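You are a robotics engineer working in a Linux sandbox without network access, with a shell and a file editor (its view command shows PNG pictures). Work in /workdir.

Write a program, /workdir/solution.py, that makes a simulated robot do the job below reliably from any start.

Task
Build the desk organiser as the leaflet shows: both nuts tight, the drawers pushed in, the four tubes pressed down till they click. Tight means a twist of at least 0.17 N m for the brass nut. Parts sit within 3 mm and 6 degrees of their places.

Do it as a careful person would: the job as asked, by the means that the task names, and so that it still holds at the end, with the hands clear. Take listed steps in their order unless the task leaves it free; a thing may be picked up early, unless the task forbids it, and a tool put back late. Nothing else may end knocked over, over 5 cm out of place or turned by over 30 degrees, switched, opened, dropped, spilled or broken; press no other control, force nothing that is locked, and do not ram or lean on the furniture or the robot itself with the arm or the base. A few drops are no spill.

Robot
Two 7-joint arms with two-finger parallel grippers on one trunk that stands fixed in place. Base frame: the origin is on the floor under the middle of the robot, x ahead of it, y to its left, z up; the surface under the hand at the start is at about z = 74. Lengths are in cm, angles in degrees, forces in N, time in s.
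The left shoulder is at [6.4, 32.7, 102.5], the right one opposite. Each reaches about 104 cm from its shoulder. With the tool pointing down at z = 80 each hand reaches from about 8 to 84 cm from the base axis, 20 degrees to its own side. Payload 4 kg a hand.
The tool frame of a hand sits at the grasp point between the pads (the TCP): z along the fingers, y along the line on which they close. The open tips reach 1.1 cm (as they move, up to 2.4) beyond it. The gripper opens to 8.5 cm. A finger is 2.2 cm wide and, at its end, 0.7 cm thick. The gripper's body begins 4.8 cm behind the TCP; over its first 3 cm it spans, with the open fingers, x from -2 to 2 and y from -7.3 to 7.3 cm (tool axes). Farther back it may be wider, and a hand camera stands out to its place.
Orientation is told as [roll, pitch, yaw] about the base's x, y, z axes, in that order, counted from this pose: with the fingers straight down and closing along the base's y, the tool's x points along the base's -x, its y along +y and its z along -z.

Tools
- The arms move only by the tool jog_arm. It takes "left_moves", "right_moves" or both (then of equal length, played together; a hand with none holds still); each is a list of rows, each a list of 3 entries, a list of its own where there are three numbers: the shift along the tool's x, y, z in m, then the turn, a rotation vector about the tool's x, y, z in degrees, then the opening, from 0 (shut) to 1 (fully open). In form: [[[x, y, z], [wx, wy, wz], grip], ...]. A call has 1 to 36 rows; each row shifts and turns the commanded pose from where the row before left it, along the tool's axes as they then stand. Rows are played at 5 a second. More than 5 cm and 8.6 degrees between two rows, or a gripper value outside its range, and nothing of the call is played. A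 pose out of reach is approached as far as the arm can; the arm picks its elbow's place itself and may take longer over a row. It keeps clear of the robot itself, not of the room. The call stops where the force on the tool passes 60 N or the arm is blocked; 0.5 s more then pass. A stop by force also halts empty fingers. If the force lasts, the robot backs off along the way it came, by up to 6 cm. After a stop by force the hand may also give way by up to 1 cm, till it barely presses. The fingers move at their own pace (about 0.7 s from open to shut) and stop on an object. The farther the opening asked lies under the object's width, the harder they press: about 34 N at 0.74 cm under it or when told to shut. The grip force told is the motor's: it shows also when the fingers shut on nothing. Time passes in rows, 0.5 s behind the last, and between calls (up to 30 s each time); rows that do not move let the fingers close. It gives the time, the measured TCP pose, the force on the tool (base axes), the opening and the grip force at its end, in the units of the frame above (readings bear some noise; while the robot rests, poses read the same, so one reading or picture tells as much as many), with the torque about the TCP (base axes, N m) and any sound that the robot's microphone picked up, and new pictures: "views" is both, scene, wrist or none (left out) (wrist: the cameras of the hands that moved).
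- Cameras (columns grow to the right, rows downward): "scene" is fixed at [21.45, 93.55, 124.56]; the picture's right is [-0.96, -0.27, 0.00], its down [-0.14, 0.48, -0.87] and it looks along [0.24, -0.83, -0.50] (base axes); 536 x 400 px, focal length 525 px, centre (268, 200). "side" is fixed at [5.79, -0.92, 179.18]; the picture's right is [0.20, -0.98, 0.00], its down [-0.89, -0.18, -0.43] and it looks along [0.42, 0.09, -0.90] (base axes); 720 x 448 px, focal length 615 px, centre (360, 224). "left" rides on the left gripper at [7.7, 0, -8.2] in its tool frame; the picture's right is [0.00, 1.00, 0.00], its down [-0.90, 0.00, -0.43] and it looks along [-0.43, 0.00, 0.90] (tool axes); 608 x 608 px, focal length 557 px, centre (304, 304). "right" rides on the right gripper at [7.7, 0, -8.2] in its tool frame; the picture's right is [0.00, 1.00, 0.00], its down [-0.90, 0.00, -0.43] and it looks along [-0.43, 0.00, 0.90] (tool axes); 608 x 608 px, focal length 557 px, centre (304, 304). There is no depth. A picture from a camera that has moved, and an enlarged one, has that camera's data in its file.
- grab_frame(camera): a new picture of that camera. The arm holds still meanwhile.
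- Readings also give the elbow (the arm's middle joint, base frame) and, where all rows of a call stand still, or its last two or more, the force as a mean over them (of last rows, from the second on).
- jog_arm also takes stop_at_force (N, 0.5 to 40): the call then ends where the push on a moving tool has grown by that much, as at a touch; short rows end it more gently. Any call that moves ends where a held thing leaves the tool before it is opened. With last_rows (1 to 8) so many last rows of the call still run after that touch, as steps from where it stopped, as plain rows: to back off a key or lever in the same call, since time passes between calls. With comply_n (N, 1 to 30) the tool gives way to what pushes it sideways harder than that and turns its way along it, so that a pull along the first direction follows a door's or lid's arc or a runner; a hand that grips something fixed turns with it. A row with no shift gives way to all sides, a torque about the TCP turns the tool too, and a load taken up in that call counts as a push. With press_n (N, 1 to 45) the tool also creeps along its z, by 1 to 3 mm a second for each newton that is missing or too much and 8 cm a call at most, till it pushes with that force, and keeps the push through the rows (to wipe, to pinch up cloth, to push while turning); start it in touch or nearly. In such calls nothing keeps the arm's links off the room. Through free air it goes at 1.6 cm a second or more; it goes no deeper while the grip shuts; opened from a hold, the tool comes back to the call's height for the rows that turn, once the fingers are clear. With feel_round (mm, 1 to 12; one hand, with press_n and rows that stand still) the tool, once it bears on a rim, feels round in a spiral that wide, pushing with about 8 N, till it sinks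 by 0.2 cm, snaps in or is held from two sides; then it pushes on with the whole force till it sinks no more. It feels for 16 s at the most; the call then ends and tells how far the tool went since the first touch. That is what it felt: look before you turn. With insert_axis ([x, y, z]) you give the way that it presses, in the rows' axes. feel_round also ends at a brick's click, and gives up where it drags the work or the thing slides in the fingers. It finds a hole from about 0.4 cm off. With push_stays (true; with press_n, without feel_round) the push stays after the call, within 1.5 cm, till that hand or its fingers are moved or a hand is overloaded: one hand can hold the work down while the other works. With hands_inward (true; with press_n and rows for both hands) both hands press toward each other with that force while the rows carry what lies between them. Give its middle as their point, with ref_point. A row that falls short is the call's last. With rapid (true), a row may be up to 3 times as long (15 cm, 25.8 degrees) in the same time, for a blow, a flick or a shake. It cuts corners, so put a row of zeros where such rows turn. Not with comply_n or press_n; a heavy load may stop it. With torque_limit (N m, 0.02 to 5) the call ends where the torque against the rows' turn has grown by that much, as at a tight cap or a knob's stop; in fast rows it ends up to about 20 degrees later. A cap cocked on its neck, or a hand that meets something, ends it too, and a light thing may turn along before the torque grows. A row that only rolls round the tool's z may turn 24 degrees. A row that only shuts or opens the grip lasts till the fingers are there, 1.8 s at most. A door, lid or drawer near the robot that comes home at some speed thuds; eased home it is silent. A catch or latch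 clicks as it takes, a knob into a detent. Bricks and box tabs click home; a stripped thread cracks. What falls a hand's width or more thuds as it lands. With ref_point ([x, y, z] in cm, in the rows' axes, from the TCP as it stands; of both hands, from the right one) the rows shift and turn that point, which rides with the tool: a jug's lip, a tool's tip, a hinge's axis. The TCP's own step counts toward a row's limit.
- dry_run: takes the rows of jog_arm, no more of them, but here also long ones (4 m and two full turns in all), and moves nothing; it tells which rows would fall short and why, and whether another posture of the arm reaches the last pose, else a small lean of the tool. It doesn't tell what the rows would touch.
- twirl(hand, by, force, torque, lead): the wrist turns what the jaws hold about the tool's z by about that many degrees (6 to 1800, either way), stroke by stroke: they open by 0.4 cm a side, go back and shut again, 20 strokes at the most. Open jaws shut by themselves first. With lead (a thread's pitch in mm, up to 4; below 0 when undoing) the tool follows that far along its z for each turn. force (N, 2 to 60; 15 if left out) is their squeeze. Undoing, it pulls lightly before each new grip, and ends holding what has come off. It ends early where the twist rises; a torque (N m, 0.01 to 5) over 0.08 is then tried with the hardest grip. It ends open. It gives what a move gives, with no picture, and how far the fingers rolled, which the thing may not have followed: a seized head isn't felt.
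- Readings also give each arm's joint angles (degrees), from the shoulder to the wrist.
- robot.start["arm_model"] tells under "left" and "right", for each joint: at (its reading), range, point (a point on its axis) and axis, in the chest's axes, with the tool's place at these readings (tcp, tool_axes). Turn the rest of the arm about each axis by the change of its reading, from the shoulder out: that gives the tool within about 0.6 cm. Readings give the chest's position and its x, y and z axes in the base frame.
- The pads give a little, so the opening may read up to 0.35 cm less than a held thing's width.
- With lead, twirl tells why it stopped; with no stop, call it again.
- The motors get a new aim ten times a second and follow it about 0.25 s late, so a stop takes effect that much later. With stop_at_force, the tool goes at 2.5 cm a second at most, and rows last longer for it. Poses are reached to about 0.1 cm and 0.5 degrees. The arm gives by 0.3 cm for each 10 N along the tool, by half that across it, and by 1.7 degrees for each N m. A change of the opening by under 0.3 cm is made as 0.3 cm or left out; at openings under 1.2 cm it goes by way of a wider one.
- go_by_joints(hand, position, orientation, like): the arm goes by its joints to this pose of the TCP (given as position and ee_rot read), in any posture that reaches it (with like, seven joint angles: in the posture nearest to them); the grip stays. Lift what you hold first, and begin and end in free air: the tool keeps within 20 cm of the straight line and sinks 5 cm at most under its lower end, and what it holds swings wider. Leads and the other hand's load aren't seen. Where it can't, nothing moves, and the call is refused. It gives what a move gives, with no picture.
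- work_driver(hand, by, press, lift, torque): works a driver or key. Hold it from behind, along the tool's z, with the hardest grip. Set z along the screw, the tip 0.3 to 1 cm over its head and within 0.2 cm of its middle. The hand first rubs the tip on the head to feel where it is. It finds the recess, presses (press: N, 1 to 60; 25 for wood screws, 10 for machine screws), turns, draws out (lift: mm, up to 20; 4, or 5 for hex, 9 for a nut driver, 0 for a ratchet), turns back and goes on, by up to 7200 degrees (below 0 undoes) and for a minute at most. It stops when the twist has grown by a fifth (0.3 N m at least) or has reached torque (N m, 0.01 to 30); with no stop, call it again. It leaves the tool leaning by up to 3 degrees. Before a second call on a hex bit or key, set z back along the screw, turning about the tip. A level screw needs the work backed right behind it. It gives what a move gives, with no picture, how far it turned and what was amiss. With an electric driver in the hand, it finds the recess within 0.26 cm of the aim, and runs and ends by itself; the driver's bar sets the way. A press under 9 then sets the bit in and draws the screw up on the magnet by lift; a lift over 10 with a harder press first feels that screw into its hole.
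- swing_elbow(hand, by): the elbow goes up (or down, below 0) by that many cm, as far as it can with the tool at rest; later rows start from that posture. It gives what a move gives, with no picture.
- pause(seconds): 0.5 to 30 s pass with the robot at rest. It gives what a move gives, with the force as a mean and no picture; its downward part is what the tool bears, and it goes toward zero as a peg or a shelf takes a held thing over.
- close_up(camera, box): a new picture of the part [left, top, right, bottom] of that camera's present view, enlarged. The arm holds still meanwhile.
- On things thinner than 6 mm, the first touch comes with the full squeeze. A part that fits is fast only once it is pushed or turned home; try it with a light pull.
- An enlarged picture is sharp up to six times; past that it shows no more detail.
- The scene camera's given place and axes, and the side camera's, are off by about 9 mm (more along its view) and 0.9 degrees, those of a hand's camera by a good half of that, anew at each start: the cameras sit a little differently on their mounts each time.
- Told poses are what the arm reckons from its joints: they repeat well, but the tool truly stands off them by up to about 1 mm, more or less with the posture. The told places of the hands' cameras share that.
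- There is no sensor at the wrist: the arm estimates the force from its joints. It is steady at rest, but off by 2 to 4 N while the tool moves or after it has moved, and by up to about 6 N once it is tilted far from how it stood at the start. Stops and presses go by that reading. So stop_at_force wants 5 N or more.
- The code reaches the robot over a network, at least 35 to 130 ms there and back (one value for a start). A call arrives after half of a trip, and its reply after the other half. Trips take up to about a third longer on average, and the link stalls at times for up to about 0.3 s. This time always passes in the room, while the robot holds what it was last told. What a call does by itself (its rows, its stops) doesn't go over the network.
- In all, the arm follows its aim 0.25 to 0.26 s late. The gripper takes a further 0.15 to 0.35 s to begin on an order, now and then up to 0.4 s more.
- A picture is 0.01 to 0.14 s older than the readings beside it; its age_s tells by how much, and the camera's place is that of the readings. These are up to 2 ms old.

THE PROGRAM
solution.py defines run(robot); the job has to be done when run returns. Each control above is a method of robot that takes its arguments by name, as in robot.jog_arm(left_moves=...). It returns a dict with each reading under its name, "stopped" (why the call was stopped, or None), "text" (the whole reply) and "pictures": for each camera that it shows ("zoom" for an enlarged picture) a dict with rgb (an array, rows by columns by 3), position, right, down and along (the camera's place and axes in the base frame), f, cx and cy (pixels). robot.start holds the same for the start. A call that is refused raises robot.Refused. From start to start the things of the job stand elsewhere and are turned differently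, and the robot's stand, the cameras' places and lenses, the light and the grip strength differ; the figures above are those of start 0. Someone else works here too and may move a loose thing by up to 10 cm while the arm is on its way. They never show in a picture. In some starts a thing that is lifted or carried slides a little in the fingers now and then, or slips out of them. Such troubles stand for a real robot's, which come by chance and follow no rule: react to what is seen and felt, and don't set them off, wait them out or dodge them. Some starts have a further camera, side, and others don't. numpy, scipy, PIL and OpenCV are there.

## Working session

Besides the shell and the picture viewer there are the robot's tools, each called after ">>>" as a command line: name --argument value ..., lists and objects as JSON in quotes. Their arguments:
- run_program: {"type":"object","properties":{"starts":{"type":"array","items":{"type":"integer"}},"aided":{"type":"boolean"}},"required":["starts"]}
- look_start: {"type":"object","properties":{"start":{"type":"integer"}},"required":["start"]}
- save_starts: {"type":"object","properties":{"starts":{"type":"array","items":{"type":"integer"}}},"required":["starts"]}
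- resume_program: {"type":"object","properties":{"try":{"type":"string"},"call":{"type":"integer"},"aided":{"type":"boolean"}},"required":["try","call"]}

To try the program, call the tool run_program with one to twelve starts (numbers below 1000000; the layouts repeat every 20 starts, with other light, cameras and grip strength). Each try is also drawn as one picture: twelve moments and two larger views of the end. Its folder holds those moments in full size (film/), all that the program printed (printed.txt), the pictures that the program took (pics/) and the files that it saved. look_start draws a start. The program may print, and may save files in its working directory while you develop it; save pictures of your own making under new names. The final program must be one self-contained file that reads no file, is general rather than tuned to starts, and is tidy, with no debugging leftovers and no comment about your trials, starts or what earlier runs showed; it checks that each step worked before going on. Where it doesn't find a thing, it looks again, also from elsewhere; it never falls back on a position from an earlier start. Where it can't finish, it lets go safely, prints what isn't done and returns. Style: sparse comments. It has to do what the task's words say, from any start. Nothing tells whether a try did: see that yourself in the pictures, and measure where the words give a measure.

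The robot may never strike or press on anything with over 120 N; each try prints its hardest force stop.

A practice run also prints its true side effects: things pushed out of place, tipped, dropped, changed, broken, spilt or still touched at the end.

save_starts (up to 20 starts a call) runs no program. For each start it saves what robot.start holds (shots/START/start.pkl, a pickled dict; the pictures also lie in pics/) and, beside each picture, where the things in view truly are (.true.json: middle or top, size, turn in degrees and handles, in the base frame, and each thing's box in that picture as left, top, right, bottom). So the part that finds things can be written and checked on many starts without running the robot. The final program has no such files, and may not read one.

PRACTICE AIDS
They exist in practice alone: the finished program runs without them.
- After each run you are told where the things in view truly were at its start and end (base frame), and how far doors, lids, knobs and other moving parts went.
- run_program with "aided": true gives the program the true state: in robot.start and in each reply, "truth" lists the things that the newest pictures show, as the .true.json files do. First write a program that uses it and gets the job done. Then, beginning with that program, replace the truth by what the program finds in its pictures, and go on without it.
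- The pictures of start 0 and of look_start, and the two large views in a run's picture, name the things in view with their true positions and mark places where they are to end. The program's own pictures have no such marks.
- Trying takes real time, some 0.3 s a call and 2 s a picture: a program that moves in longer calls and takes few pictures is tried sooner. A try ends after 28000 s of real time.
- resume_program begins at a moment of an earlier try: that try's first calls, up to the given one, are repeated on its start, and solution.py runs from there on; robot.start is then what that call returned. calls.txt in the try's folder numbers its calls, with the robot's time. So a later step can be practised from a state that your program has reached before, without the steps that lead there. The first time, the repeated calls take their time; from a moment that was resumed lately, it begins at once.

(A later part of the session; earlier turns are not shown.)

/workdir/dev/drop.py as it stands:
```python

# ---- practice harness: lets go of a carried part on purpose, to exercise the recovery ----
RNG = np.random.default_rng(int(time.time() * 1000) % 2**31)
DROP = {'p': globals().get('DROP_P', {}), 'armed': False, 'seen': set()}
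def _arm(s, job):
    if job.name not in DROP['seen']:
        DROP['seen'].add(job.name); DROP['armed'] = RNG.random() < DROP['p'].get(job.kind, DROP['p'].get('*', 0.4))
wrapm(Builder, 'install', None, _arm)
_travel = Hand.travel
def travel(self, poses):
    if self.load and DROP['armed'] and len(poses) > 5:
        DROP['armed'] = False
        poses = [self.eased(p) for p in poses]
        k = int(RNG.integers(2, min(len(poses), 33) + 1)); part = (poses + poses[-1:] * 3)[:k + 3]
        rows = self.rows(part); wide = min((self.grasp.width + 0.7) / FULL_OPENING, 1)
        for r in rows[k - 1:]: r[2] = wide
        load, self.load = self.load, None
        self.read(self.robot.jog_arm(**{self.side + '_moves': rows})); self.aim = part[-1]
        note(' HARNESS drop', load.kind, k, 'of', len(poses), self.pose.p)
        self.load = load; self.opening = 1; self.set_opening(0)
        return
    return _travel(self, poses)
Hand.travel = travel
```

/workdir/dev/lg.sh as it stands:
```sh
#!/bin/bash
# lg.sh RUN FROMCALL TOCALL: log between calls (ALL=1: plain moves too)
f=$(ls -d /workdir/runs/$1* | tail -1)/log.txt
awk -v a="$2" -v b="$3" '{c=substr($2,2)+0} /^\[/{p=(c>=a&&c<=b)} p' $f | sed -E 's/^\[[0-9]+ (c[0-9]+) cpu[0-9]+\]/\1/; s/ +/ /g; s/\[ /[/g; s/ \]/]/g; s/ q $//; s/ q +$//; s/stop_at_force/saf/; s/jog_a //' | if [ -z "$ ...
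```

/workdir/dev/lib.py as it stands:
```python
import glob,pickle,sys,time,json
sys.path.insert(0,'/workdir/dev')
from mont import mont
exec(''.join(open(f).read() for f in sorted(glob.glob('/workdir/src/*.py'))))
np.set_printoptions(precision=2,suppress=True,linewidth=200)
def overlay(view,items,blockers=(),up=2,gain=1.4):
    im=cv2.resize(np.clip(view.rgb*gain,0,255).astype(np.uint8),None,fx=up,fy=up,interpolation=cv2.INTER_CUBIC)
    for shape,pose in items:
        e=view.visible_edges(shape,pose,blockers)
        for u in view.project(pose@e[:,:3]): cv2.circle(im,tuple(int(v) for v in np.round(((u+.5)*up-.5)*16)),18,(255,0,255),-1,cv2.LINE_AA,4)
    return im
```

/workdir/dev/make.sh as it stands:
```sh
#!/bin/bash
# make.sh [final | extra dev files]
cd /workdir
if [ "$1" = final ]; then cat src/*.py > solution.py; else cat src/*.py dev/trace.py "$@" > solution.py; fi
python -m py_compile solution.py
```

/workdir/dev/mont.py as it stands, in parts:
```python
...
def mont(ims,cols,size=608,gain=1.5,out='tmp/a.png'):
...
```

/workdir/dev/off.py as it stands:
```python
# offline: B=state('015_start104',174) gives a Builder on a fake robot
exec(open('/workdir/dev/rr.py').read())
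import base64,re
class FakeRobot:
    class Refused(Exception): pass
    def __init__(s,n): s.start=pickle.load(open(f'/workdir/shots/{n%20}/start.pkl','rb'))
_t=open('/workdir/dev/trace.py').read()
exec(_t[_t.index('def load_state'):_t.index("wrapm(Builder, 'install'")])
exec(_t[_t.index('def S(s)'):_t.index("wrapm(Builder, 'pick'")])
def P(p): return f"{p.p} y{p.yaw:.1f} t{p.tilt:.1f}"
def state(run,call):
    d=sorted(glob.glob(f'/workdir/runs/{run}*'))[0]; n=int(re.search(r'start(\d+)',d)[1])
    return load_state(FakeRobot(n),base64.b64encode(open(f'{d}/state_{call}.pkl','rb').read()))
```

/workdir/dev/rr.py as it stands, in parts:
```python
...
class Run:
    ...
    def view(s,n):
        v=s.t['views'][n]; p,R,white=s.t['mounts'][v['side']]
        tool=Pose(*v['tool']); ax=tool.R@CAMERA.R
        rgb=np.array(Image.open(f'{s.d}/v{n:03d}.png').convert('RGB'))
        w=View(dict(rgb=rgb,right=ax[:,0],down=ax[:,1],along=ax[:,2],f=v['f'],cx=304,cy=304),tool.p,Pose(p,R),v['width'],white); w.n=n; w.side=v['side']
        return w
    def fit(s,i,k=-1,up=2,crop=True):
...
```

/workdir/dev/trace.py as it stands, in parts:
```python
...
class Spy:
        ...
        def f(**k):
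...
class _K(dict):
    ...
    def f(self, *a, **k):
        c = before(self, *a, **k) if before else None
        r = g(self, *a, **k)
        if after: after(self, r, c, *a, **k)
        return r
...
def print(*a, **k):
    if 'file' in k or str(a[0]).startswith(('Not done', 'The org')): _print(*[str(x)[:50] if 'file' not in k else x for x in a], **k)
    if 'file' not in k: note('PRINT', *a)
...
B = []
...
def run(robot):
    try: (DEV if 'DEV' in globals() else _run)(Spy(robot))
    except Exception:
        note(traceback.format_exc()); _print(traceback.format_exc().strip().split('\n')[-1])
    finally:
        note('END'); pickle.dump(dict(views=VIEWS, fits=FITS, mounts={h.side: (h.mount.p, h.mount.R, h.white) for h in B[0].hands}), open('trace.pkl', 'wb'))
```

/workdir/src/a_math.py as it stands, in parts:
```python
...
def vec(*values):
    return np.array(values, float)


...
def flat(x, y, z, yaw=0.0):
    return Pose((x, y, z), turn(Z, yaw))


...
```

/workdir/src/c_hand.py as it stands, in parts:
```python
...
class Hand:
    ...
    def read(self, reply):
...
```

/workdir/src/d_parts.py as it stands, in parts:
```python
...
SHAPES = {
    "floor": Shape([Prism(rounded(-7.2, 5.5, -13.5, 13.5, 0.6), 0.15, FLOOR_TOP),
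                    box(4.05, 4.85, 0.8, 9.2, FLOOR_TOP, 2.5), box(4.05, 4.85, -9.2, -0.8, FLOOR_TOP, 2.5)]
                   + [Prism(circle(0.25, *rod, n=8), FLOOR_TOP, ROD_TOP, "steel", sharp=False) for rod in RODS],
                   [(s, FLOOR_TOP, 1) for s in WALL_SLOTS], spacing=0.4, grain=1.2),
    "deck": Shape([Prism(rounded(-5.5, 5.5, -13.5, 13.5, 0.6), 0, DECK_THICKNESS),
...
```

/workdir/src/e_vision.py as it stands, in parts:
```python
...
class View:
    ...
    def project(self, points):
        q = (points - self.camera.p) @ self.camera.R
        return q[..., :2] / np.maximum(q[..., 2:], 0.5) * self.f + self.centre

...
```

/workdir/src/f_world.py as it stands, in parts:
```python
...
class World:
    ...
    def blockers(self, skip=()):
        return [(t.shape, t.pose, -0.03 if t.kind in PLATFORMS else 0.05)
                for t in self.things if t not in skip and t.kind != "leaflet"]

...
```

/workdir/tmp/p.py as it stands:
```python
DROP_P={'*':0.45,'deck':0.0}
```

View /workdir/tmp/a.png

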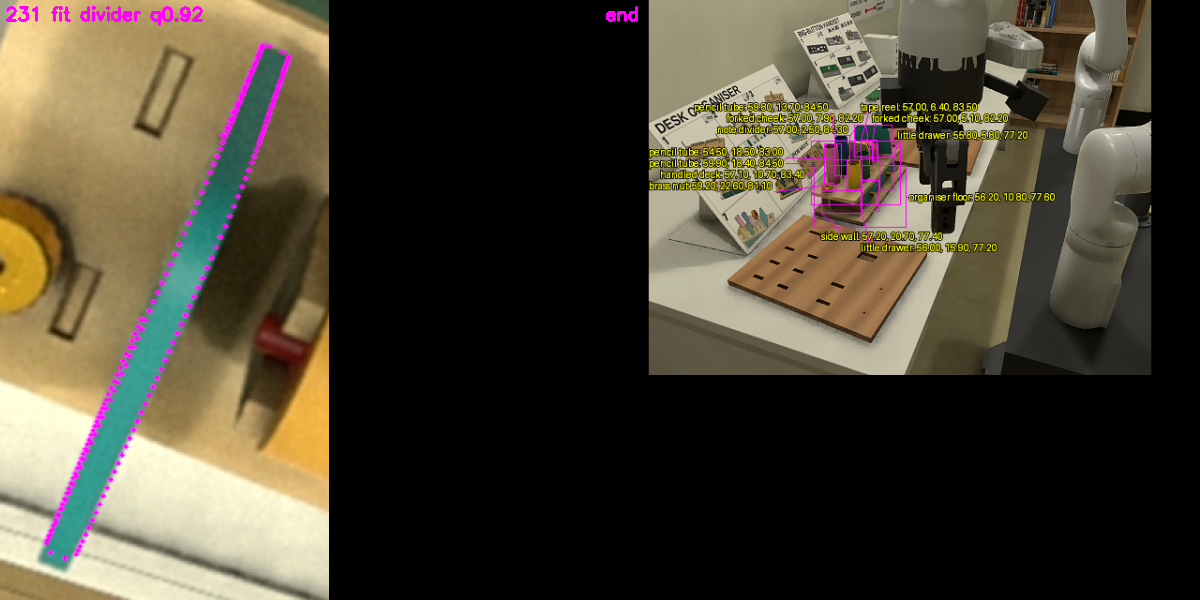

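```bash
cd /workdir && sed -i 's/part = (poses + poses\[-1:\] \* 3)\[:k + 3\]/part = (poses + poses[-1:] * 4)[:k + 4]/; s/min(len(poses), 33)/min(len(poses), 32)/; s/self.grasp.width + 0.7/self.grasp.width + 1.0/' dev/drop.py && echo "DROP_P={'*':0.45,'deck':0.6}" > tmp/p.py; dev/make.sh tmp/p.py dev/drop.py
```

```text
(no output)
```

>>> run_program --starts '[1037,1006,1012,1009,1002]' --aided true

```text
start 1037: the program ran to its end; ended at 2103 s after 873 calls; force stops 0; side effects: og cheek1 on the floor; picture: runs/024_start1037/film.png
truly, at the start (base frame, cm): organiser floor middle [50.7, -4.0, 77.6], turned -90.0 degrees; handled deck middle [35.0, -4.0, 77.9], turned -90.0 degrees; side wall middle [53.6, 32.0, 77.4], turned -95.0 degrees; side wall middle [53.2, 27.5, 77.4], turned -95.0 degrees; side wall middle [52.9, 23.1, 77.4], turned -95.0 degrees; little drawer middle [39.3, -26.4, 77.2], turned -90.0 degrees; little drawer middle [35.1, -39.2, 77.2], turned 131.0 degrees; forked cheek middle [42.1, 32.9, 77.1], turned -95.0 degrees; forked cheek middle [41.8, 28.5, 77.1], turned -95.0 degrees; tape reel middle [40.0, 19.6, 76.9], turned -95.0 degrees; note divider middle [52.3, 16.6, 78.6], turned -95.0 degrees; brass nut middle [43.5, 39.2, 74.7], turned 177.0 degrees; brass nut middle [34.3, 30.7, 76.0], turned 58.0 degrees; pencil tube middle [54.0, -35.3, 79.4], turned 90.0 degrees; pencil tube middle [54.0, -24.1, 79.4], turned 90.0 degrees; pencil tube middle [56.0, -47.7, 75.5], turned -155.0 degrees
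truly, at the end (base frame, cm): organiser floor middle [51.4, -3.9, 77.6], turned -90.0 degrees; handled deck middle [52.3, -3.9, 83.4], turned -90.0 degrees; side wall middle [52.3, 6.0, 77.4], turned -90.0 degrees; side wall middle [52.3, -4.0, 77.4], turned -90.0 degrees; side wall middle [52.2, -13.9, 77.4], turned -90.0 degrees; little drawer middle [51.1, 1.0, 77.2], turned -90.0 degrees; little drawer middle [51.0, -8.8, 77.2], turned -90.0 degrees; forked cheek middle [42.1, 32.9, 77.1], turned -95.0 degrees; forked cheek middle [47.2, 26.0, 0.3], turned -8.0 degrees; tape reel middle [40.0, 19.5, 76.9], turned -95.0 degrees; note divider middle [52.3, -12.1, 83.7], turned -90.0 degrees; brass nut middle [54.2, -15.9, 81.1], turned -93.0 degrees; brass nut middle [54.3, 7.9, 81.1], turned -40.0 degrees; pencil tube middle [55.0, 3.8, 84.5], turned 29.0 degrees; pencil tube middle [55.0, -0.9, 84.5], turned 120.0 degrees; pencil tube middle [49.6, 3.8, 83.0], turned 3.0 degrees
Not done: inner cheek, outer cheek, reel

start 1006: the program ran to its end; ended at 1017 s after 393 calls; force stops 0; side effects: none; picture: runs/024_start1006/film.png
truly, at the start (base frame, cm): organiser floor middle [51.4, -8.5, 77.6], turned -97.0 degrees; handled deck middle [34.9, -7.5, 77.9], turned -90.0 degrees; side wall middle [51.5, 28.0, 77.4], turned -90.0 degrees; side wall middle [51.5, 23.5, 77.4], turned -90.0 degrees; side wall middle [51.5, 19.0, 77.4], turned -90.0 degrees; little drawer middle [42.2, -31.8, 77.2], turned 100.0 degrees; little drawer middle [37.2, -47.6, 77.2], turned 19.0 degrees; forked cheek middle [40.0, 28.0, 77.1], turned -90.0 degrees; forked cheek middle [40.0, 23.5, 77.1], turned -90.0 degrees; tape reel middle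 [39.0, 14.5, 76.9], turned -90.0 degrees; note divider middle [51.5, 12.5, 78.6], turned -90.0 degrees; brass nut middle [35.1, 30.1, 76.0], turned 9.0 degrees; brass nut middle [50.4, 32.2, 75.3], turned -179.0 degrees; pencil tube middle [54.0, -40.3, 79.4], turned 90.0 degrees; pencil tube middle [54.0, -29.1, 79.4], turned 90.0 degrees; pencil tube middle [52.7, -52.8, 75.5], turned 89.0 degrees
truly, at the end (base frame, cm): organiser floor middle [50.9, -8.2, 77.6], turned -97.0 degrees; handled deck middle [51.8, -8.2, 83.4], turned -97.0 degrees; side wall middle [53.0, 1.7, 77.4], turned -97.0 degrees; side wall middle [51.8, -8.3, 77.4], turned -97.0 degrees; side wall middle [50.5, -18.2, 77.4], turned -97.0 degrees; little drawer middle [42.2, -31.8, 77.2], turned 100.0 degrees; little drawer middle [37.2, -47.6, 77.2], turned 19.0 degrees; forked cheek middle [40.0, 28.0, 77.1], turned -90.0 degrees; forked cheek middle [40.0, 23.5, 77.1], turned -90.0 degrees; tape reel middle [39.0, 14.5, 76.9], turned -90.0 degrees; note divider middle [51.5, 12.5, 78.6], turned -90.0 degrees; brass nut middle [53.2, 6.4, 75.3], turned -7.0 degrees; brass nut middle [55.3, 3.3, 81.2], turned -66.0 degrees; pencil tube middle [54.0, -40.3, 79.4], turned 90.0 degrees; pencil tube middle [54.0, -29.1, 79.4], turned 90.0 degrees; pencil tube middle [52.7, -52.8, 75.5], turned 89.0 degrees
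Not done: right nut, left drawer, right drawer, gr

start 1012: the program ran to its end; ended at 2130 s after 910 calls; force stops 0; side effects: none; picture: runs/024_start1012/film.png
truly, at the start (base frame, cm): organiser floor middle [60.7, 11.0, 77.6], turned -90.0 degrees; handled deck middle [45.0, 11.0, 77.9], turned -90.0 degrees; side wall middle [63.7, 48.3, 77.4], turned -88.0 degrees; side wall middle [63.8, 43.8, 77.4], turned -88.0 degrees; side wall middle [64.0, 39.3, 77.4], turned -88.0 degrees; little drawer middle [49.3, -11.4, 77.2], turned -90.0 degrees; little drawer middle [47.2, -25.6, 77.2], turned 20.0 degrees; forked cheek middle [52.2, 47.9, 77.1], turned -88.0 degrees; forked cheek middle [52.3, 43.4, 77.1], turned -88.0 degrees; tape reel middle [51.7, 34.3, 76.9], turned -88.0 degrees; note divider middle [64.2, 32.8, 78.6], turned -88.0 degrees; brass nut middle [44.7, 46.6, 76.0], turned 92.0 degrees; brass nut middle [53.5, 39.4, 76.0], turned 89.0 degrees; pencil tube middle [64.0, -20.3, 79.4], turned 90.0 degrees; pencil tube middle [64.0, -9.1, 79.4], turned 90.0 degrees; pencil tube middle [60.3, -33.8, 75.5], turned 155.0 degrees
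truly, at the end (base frame, cm): organiser floor middle [60.7, 11.2, 77.6], turned -90.0 degrees; handled deck middle [61.6, 11.2, 83.4], turned -89.0 degrees; side wall middle [61.5, 11.2, 77.4], turned -90.0 degrees; side wall middle [61.6, 1.2, 77.4], turned -90.0 degrees; side wall middle [61.5, 21.2, 77.4], turned 90.0 degrees; little drawer middle [60.4, 16.2, 77.2], turned -90.0 degrees; little drawer middle [60.4, 6.3, 77.2], turned -90.0 degrees; forked cheek middle [52.1, 48.5, 77.1], turned -88.0 degrees; forked cheek middle [53.0, 47.7, 77.7], turned -88.0 degrees; tape reel middle [51.7, 34.3, 76.9], turned -88.0 degrees; note divider middle [61.6, 3.0, 83.7], turned -90.0 degrees; brass nut middle [63.6, -0.7, 81.1], turned -149.0 degrees; brass nut middle [63.5, 23.1, 81.1], turned 112.0 degrees; pencil tube middle [64.2, 18.9, 84.5], turned 89.0 degrees; pencil tube middle [64.2, 14.2, 84.5], turned 100.0 degrees; pencil tube middle [58.8, 18.9, 83.0], turned 32.0 degrees
Not done: inner cheek, outer cheek, reel

start 1009: the program ran to its end; ended at 708 s after 267 calls; force stops 0; side effects: none; picture: runs/024_start1009/film.png
truly, at the start (base frame, cm): organiser floor middle [45.7, 1.0, 77.6], turned -90.0 degrees; handled deck middle [31.5, 1.0, 77.9], turned -89.0 degrees; side wall middle [47.0, 37.3, 77.4], turned -89.0 degrees; side wall middle [47.1, 32.8, 77.4], turned -89.0 degrees; side wall middle [47.2, 28.3, 77.4], turned -89.0 degrees; little drawer middle [35.1, -20.9, 77.2], turned -89.0 degrees; little drawer middle [39.7, -33.2, 77.2], turned 85.0 degrees; forked cheek middle [35.5, 37.1, 77.1], turned -89.0 degrees; forked cheek middle [35.6, 32.6, 77.1], turned -89.0 degrees; tape reel middle [34.8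, 23.5, 76.9], turned -89.0 degrees; note divider middle [47.4, 21.9, 78.6], turned -89.0 degrees; brass nut middle [32.7, 28.2, 76.0], turned 103.0 degrees; brass nut middle [28.7, 34.7, 76.0], turned -115.0 degrees; pencil tube middle [50.0, -29.5, 79.4], turned 91.0 degrees; pencil tube middle [49.8, -18.3, 79.4], turned 91.0 degrees; pencil tube middle [34.3, -43.6, 75.5], turned 126.0 degrees
truly, at the end (base frame, cm): organiser floor middle [45.7, 0.9, 77.6], turned -90.0 degrees; handled deck middle [58.4, 1.7, 79.7], turned -84.0 degrees; side wall middle [46.5, 10.9, 77.4], turned -90.0 degrees; side wall middle [46.5, 1.0, 77.4], turned -90.0 degrees; side wall middle [46.5, -9.1, 77.4], turned -90.0 degrees; little drawer middle [35.1, -20.9, 77.2], turned -89.0 degrees; little drawer middle [39.7, -33.2, 77.2], turned 85.0 degrees; forked cheek middle [35.5, 37.1, 77.1], turned -89.0 degrees; forked cheek middle [35.6, 32.6, 77.1], turned -89.0 degrees; tape reel middle [34.8, 23.5, 76.9], turned -89.0 degrees; note divider middle [47.4, 21.9, 78.6], turned -89.0 degrees; brass nut middle [32.7, 28.2, 76.0], turned 103.0 degrees; brass nut middle [28.7, 34.7, 76.0], turned -115.0 degrees; pencil tube middle [50.0, -29.5, 79.4], turned 91.0 degrees; pencil tube middle [49.8, -18.3, 79.4], turned 91.0 degrees; pencil tube middle [34.3, -43.6, 75.5], turned 126.0 degrees
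Not done: deck, left nut, right nut, left drawer,

start 1002: the program ran to its end; ended at 429 s after 160 calls; force stops 0; side effects: none; picture: runs/024_start1002/film.png
truly, at the start (base frame, cm): organiser floor middle [65.6, 1.0, 77.6], turned -90.0 degrees; handled deck middle [50.0, 1.0, 77.9], turned -90.0 degrees; side wall middle [66.3, 37.2, 77.4], turned -87.0 degrees; side wall middle [66.5, 32.7, 77.4], turned -87.0 degrees; side wall middle [66.8, 28.3, 77.4], turned -87.0 degrees; little drawer middle [55.2, -22.9, 77.2], turned -86.0 degrees; little drawer middle [52.4, -38.3, 77.2], turned 106.0 degrees; forked cheek middle [54.8, 36.7, 77.1], turned -87.0 degrees; forked cheek middle [55.1, 32.2, 77.1], turned -87.0 degrees; tape reel middle [54.5, 23.1, 76.9], turned -87.0 degrees; note divider middle [67.1, 21.8, 78.6], turned -87.0 degrees; brass nut middle [48.8, 37.0, 76.0], turned 84.0 degrees; brass nut middle [47.7, 29.3, 76.0], turned 93.0 degrees; pencil tube middle [70.4, -30.8, 79.4], turned 94.0 degrees; pencil tube middle [69.7, -19.6, 79.4], turned 94.0 degrees; pencil tube middle [70.1, -25.2, 77.9], turned 94.0 degrees
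truly, at the end (base frame, cm): organiser floor middle [65.6, 1.0, 77.6], turned -90.0 degrees; handled deck middle [50.0, 1.0, 77.9], turned -90.0 degrees; side wall middle [66.3, 37.2, 77.4], turned -87.0 degrees; side wall middle [66.5, 32.7, 77.4], turned -87.0 degrees; side wall middle [72.4, 8.1, 76.4], turned -180.0 degrees; little drawer middle [55.2, -22.9, 77.2], turned -86.0 degrees; little drawer middle [52.4, -38.3, 77.2], turned 106.0 degrees; forked cheek middle [54.8, 36.7, 77.1], turned -87.0 degrees; forked cheek middle [55.1, 32.2, 77.1], turned -87.0 degrees; tape reel middle [54.5, 23.1, 76.9], turned -87.0 degrees; note divider middle [67.1, 21.8, 78.6], turned -87.0 degrees; brass nut middle [48.8, 37.0, 76.0], turned 84.0 degrees; brass nut middle [47.7, 29.3, 76.0], turned 93.0 degrees; pencil tube middle [70.4, -30.8, 79.4], turned 94.0 degrees; pencil tube middle [69.7, -19.6, 79.4], turned 94.0 degrees; pencil tube middle [70.1, -25.2, 77.9], turned 94.0 degrees
Not done: right wall, middle wall, left wall, deck
```

```bash
cd /workdir; cat > dev/se.py <<'EOF'
# se.py RUN: only the jobs with drops or errors, without the routine steps
import subprocess,sys,re
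out=subprocess.run(['python','dev/sm.py',sys.argv[1],'-n','60'],capture_output=True,text=True).stdout
for l in out.split('\n'):
    if l.startswith('#'): print(l); continue
    if '!!' not in l and 'line ' not in l: continue
    l=re.sub(r' (J|THUD|REF|tw\d+T?|SNAP)(?= |$)','',l); l=re.sub(r' place\([^)]*\)',' P',l); l=re.sub(r' \[[^\]]*\](?= !!)','',l)
    l=re.sub(r'HARNESS drop \w+ \d+ of \d+','DROP',l); l=re.sub(r'the \w+ slipped out of the fingers','slip',l); l=re.sub(r'\((l|r) y\S+ t(\d+) c(\d+)\S*\)',r'(\1\2)',l)
    if l.count('!!')==1 and 'slip' in l and '<' not in l and '-a' not in sys.argv: print('   ',l.split(':')[0].strip(),'ok'); continue
    print(l[:int(sys.argv[2]) if len(sys.argv)>2 and sys.argv[2].isdigit() else 600])
EOF
python dev/se.py 024
```

```text
# 024_start1002 Not done: right wall, middle wall, left wall END 429s cpu135
   [c61] right wall: pick(l15) <18 refit wall s0.69 c0.89 n428> P DROP !!c77 slip | DRAG wall [71.24 9.82 76.85] y39.7 t103.9 0 !!c103 no way to hold the right wall was found |
   [c103] middle wall: DRAG wall [71.24 9.82 76.85] y39.7 t103.9 0 !!c103 no way to hold the middle wall was found |
   [c103] left wall: DRAG wall [71.24 9.82 76.85] y39.7 t103.9 0 !!c103 no way to hold the left wall was found |
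   [c103] right wall: DRAG wall [71.24 9.82 76.85] y39.7 t103.9 0 !!c103 no way to hold the right wall was found |
   [c103] middle wall: DRAG wall [71.24 9.82 76.85] y39.7 t103.9 0 !!c103 no way to hold the middle wall was found |
   [c103] left wall: DRAG wall [71.24 9.82 76.85] y39.7 t103.9 0 !!c103 no way to hold the left wall was found | <28 find wall s0.53 c0.88 n575> <43 find wall s0.56 c0.86 n663>
   [c136] right wall: DRAG wall [71.25 9.82 76.86] y39.7 t104.0 0 !!c158 no way to hold the right wall was found |
   [c158] middle wall: DRAG wall [71.25 9.82 76.86] y39.7 t104.0 0 !!c158 no way to hold the middle wall was found |
   [c158] left wall: DRAG wall [71.25 9.82 76.86] y39.7 t104.0 0 !!c158 no way to hold the left wall was found |
   [c158] right wall: DRAG wall [71.25 9.82 76.86] y39.7 t104.0 0 !!c158 no way to hold the right wall was found |
   [c158] middle wall: DRAG wall [71.25 9.82 76.86] y39.7 t104.0 0 !!c158 no way to hold the middle wall was found |
   [c158] left wall: DRAG wall [71.25 9.82 76.86] y39.7 t104.0 0 !!c158 no way to hold the left wall was found | !!c158 a part cannot be got at |
# 024_start1006 Not done: right nut, left drawer, right draw END 1017s cpu184
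   [c61] right wall: pick(l15) P DROP [50.92 -16.4 82.37] <19 held wall s0.53 c0.76 n132> wig0.15 wig0.25 wig0.35 !!c98 the wall does not go into its place | P <21 SLID wall s0.89 c0.89 n148>
    [c136] left wall ok
    [c236] left nut ok
   [c352] right nut: DRAG nut [53.18 5.71 75.17] y177.8 t90.8 0 !!c352 no way to hold the right nut was found |
   [c352] right nut: DRAG nut [53.18 5.71 75.17] y177.8 t90.8 0 !!c352 no way to hold the right nut was found |
   [c370] right nut: DRAG nut [53.15 5.73 75.23] y-12.1 t90.5 0 !!c391 no way to hold the right nut was found |
   [c391] right nut: DRAG nut [53.15 5.73 75.23] y-12.1 t90.5 0 !!c391 no way to hold the right nut was found | !!c391 a part cannot be got at |
# 024_start1009 Not done: deck, left nut, right nut, left dr END 708s cpu336
   [c78] right wall: <32 find wall s0.59 c0.89 n490> <33 find wall s0.53 c0.91 n475> DRAG wall [30.98 2.1 75.08] y1.4 t96.7 0 !!c93 no way to hold the right wall was found |
   [c93] middle wall: DRAG wall [30.98 2.1 75.08] y1.4 t96.7 0 !!c93 no way to hold the middle wall was found |
   [c93] left wall: DRAG wall [30.98 2.1 75.08] y1.4 t96.7 0 !!c93 no way to hold the left wall was found |
   [c93] right wall: DRAG wall [30.98 2.1 75.08] y1.4 t96.7 0 !!c93 no way to hold the right wall was found |
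   [c93] middle wall: DRAG wall [30.98 2.1 75.08] y1.4 t96.7 0 !!c93 no way to hold the middle wall was found |
   [c93] left wall: DRAG wall [30.98 2.1 75.08] y1.4 t96.7 0 !!c93 no way to hold the left wall was found |
   [c193] deck: pick(l0) P DROP !!c208 slip | DRAG deck [46.84 0.84 73.67] y0.1 t1.9 0 !!c230 no way to hold the deck was found |
   [c230] deck: DRAG deck [46.84 0.84 73.67] y0.1 t1.9 0 !!c230 no way to hold the deck was found | <77 find divid s0.66 c0.95 n412> <87 find nut s0.57 c0.94 n290> <94 find cheek s0.57 c0.91 n520> <99 find nut s0.60 c0.93 n428>
   [c265] deck: DRAG deck [46.84 0.84 73.67] y0.1 t1.9 0 !!c265 no way to hold the deck was found |
   [c265] deck: DRAG deck [46.84 0.84 73.67] y0.1 t1.9 0 !!c265 no way to hold the deck was found | !!c265 a part cannot be got at |
# 024_start1012 Not done: inner cheek, outer cheek, reel END 2130s cpu443
    [c62] right wall ok
    [c144] left wall ok
    [c262] left nut ok
    [c365] right nut ok
    [c555] green tube ok
   [c652] yellow tube: pick(r0) PASS <151 fit yello s0.86 c0.59 n177> P !!c714 the right hand does not reach [48. 15. 99.] | P
   [c736] blue tube: pick(l15) P DROP !!c753 the blue is not made out in the fingers | ['stopped in row 1 (left hand): the held thing left the tool; the commanded pose is now the measured !!c756 slip | pick(l0) P <168 SLID blue s0.79 c0.92 n75>
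   [c829] inner cheek: pick(l0) P !!c842 slip | DRAG cheek [52.22 47.86 75.27] y1.9 t0.1 0 DRAG cheek [53. 46.91 76.15] y2.0 t25.0 0 !!c851 no way to hold the inner cheek was found |
   [c851] outer cheek: DRAG cheek [52.22 47.86 75.27] y1.9 t0.1 0 DRAG cheek [53. 46.91 76.15] y2.0 t25.0 0 !!c851 no way to hold the outer cheek was found |
   [c851] divider: pick(l0) <181 refit divid s0.45 c0.71 n160> <182 find divid s0.69 c0.95 n140> !!c862 the divider is not where it was | pick(l18) P DROP [61.54 3.05 90.15] <186 SLID divid s0.95 c0.77 n56> <189 SLID divid s0.73 c0.98 n256>
   [c889] inner cheek: DRAG cheek [52.22 47.86 75.27] y1.9 t0.1 0 DRAG cheek [53. 46.91 76.15] y2.0 t25.0 0 !!c889 no way to hold the inner cheek was found |
   [c889] outer cheek: DRAG cheek [52.22 47.86 75.27] y1.9 t0.1 0 DRAG cheek [53. 46.91 76.15] y2.0 t25.0 0 !!c889 no way to hold the outer cheek was found | <193 find cheek s0.65 c0.88 n476> <194 find cheek s0.60 c0.96 n408>
   [c908] inner cheek: DRAG cheek [60.87 -2.27 75.25] y2.7 t0.3 0 !!c908 no way to hold the inner cheek was found |
   [c908] outer cheek: DRAG cheek [60.87 -2.27 75.25] y2.7 t0.3 0 !!c908 no way to hold the outer cheek was found |
   [c908] inner cheek: DRAG cheek [60.87 -2.27 75.25] y2.7 t0.3 0 !!c908 no way to hold the inner cheek was found |
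   [c908] outer cheek: DRAG cheek [60.87 -2.27 75.25] y2.7 t0.3 0 !!c908 no way to hold the outer cheek was found | !!c908 a part cannot be got at |
# 024_start1037 Not done: inner cheek, outer cheek, reel END 2103s cpu382
    [c106] left wall ok
   [c209] left nut: pick(r0) P DROP !!c222 slip | <53 find nut s0.65 c0.94 n253> pick(l1) P
   [c409] left drawer: pick(r0) P !!c445 the drawer does not go into its bay | P
    [c474] right drawer ok
   [c576] yellow tube: pick(r0) !!c590 the yellow lies otherwise than it seemed | pick(r15) !!c597 the yellow lies otherwise than it seemed | pick(r0) PASS P
    [c668] pink tube ok
   [c739] inner cheek: pick(l0) P THUD, DROP !!c756 slip | <172 find cheek s0.60 c0.92 n457> DRAG cheek [52.63 7.54 81.22] y-95.4 t102.5 0 <173 find cheek s0.69 c0.90 n160> <174 find cheek s0.66 c0.96 n259> DRAG cheek [54.04 -4.4 80.35] y0.3 t5.1 0 !!c805 no way to hold the inner cheek was found |
   [c805] outer cheek: DRAG cheek [54.04 -4.4 80.35] y0.3 t5.1 0 !!c805 no way to hold the outer cheek was found |
   [c829] inner cheek: DRAG cheek [54.04 -4.4 80.35] y0.3 t5.1 0 !!c829 no way to hold the inner cheek was found |
   [c829] outer cheek: DRAG cheek [54.04 -4.4 80.35] y0.3 t5.1 0 !!c829 no way to hold the outer cheek was found |
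   [c848] inner cheek: <186 find cheek s0.61 c0.93 n457> DRAG cheek [50.53 -3.97 80.63] y-0.5 t3.9 0 !!c871 no way to hold the inner cheek was found |
   [c871] outer cheek: DRAG cheek [50.53 -3.97 80.63] y-0.5 t3.9 0 !!c871 no way to hold the outer cheek was found |
   [c871] inner cheek: DRAG cheek [50.53 -3.97 80.63] y-0.5 t3.9 0 !!c871 no way to hold the inner cheek was found |
   [c871] outer cheek: DRAG cheek [50.53 -3.97 80.63] y-0.5 t3.9 0 !!c871 no way to hold the outer cheek was found | !!c871 a part cannot be got at |
```

```bash
cd /workdir && W=120 dev/lg.sh 024_start1009 0 93 | grep -E "wall|PRINT"; cat > tmp/t9.py <<'EOF'
exec(open('dev/rr.py').read())
def last(run,kind,call,k=0):
    R=Run(run); i=[i for i,f in enumerate(R.t['fits']) if f['kind']==kind and R.t['views'][f['views'][-1]]['call']<=call][-1]
    t,im=R.fit(i,k,1,False); return (run[-4:]+' '+t,im)
mont([last('024_start1002','wall',103),last('024_start1006','nut',391),last('024_start1009','deck',230),last('024_start1012','cheek',851),last('024_start1037','cheek',775),last('024_start1009','wall',78)],3,420)
EOF
python tmp/t9.py
```

```text
c61 FIT 6 find wall [9, 10, 11, 12] [47.43 28.39 75.24] y1.3 t0.3 q0.59 s0.59 c0.96 n488 
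c61 FIT 7 find wall [9, 10, 11, 12] [32.06 -8.32 75.18] y1.2 t90.0 q0.57 s0.58 c0.88 n327 
c61 FIT 8 find wall [9, 10, 11, 12] [47.15 33.14 75.31] y1.5 t0.2 q0.56 s0.57 c0.89 n551 
c78 FIT 21 find wall [9, 10, 11, 12, 13, 14, 15] [47.27 37.53 75.01] y1.6 t0.4 q0.75 s0.75 c0.95 n716 
c78 FIT 22 find wall [9, 10, 11, 12, 13, 14, 15] [47.35 28.42 75.31] y1.5 t0.3 q0.64 s0.65 c0.96 n729 
c78 FIT 23 find wall [9, 10, 11, 12, 13, 14, 15] [31.14 -8.34 75.21] y0.7 t89.9 q0.58 s0.62 c0.86 n472 
c78 === JOB right wall
c84 FIT 32 find wall [16, 17] [31.03 -1.63 74.61] y1.9 t5.2 q0.58 s0.59 c0.89 n490 
c93 FIT 33 find wall [18, 19, 20] [30.98 2.1 75.08] y1.4 t96.7 q0.53 s0.53 c0.91 n475 
c93 DRAG wall [30.98 2.1 75.08] y1.4 t96.7 0
c93 PRINT right wall: no way to hold the right wall was found
c93 === JOB middle wall
c93 DRAG wall [30.98 2.1 75.08] y1.4 t96.7 0
c93 PRINT middle wall: no way to hold the middle wall was found
c93 === JOB left wall
c93 DRAG wall [30.98 2.1 75.08] y1.4 t96.7 0
c93 PRINT left wall: no way to hold the left wall was found
c93 === JOB right wall
c93 DRAG wall [30.98 2.1 75.08] y1.4 t96.7 0
c93 PRINT right wall: no way to hold the right wall was found
c93 === JOB middle wall
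c93 DRAG wall [30.98 2.1 75.08] y1.4 t96.7 0
c93 PRINT middle wall: no way to hold the middle wall was found
c93 === JOB left wall
c93 DRAG wall [30.98 2.1 75.08] y1.4 t96.7 0
c93 PRINT left wall: no way to hold the left wall was found
```

View /workdir/tmp/a.png

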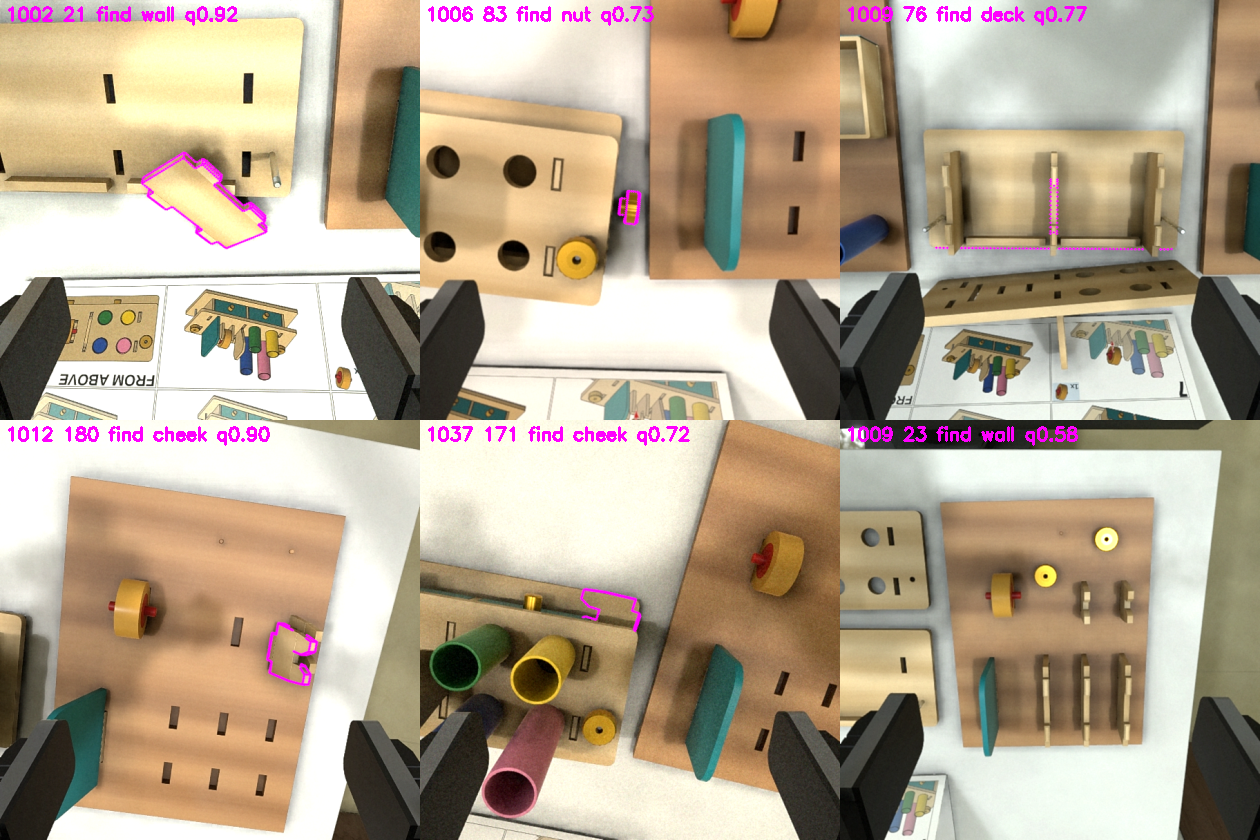

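```bash
cd /workdir && grep CAL runs/024_start1009/log.txt | cut -c1-200; cat > tmp/t9.py <<'EOF'
exec(open('dev/off.py').read())
R=Run('024_start1009'); B=state('024_start1009',78)
ims=[]
for y in (28.3,32.8,37.3):
    pose=flat(47.2-(y-28.3)/45,y,75.3,1)
    B.world.things=[t for t in B.world.things if t.kind!='wall']
    print(y,[ (n,f.count,round(f.support,2),(f.pose.p-pose.p).round(2).tolist()) for n in (9,10,13) for f in [B.world.fit('wall',pose,[R.view(n)])]])
for n in (9,10,13):
    v=R.view(n); it=[(SHAPES['wall'],flat(47.2-(y-28.3)/45,y,75.3,1)) for y in (28.3,32.8,37.3)]
    im=overlay(v,it,B.world.blockers(),2); u=(v.project(vec(47,33,77))*2).astype(int); ims.append((str(n),im[max(u[1]-220,0):u[1]+220,max(u[0]-220,0):u[0]+220]))
mont(ims,3,420)
EOF
python tmp/t9.py
```

```text
[23 c19 cpu6] CAL [-0.25  0.15 -0.21 -0.52 -0.15 -0.6 ] ['[46.57  0.91 74.01] y0.1 t0.0', '[31.56  0.87 74.01] y0.8 t0.0'] 4
[65 c36 cpu10] CAL [-0.39 -0.15  0.42  0.37 -0.15 -0.18] ['[46.52  1.05 74.01] y0.0 t0.0', '[31.51  1.02 74.01] y0.7 t0.0'] 4
28.3 [(9, 279, 0.84, [0.15, 0.06, 0.0]), (10, 276, 0.4, [0.0, -0.01, 0.01]), (13, 176, 0.89, [0.14, 0.13, -0.0])]
32.8 [(9, 246, 0.82, [0.11, 0.08, 0.01]), (10, 245, 0.37, [-0.15, 0.12, -0.01]), (13, 237, 0.92, [0.11, 0.12, 0.0])]
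37.3 [(9, 276, 0.84, [0.12, 0.11, -0.01]), (10, 276, 0.39, [0.02, 0.02, -0.01]), (13, 265, 0.93, [0.09, 0.12, -0.0])]
```

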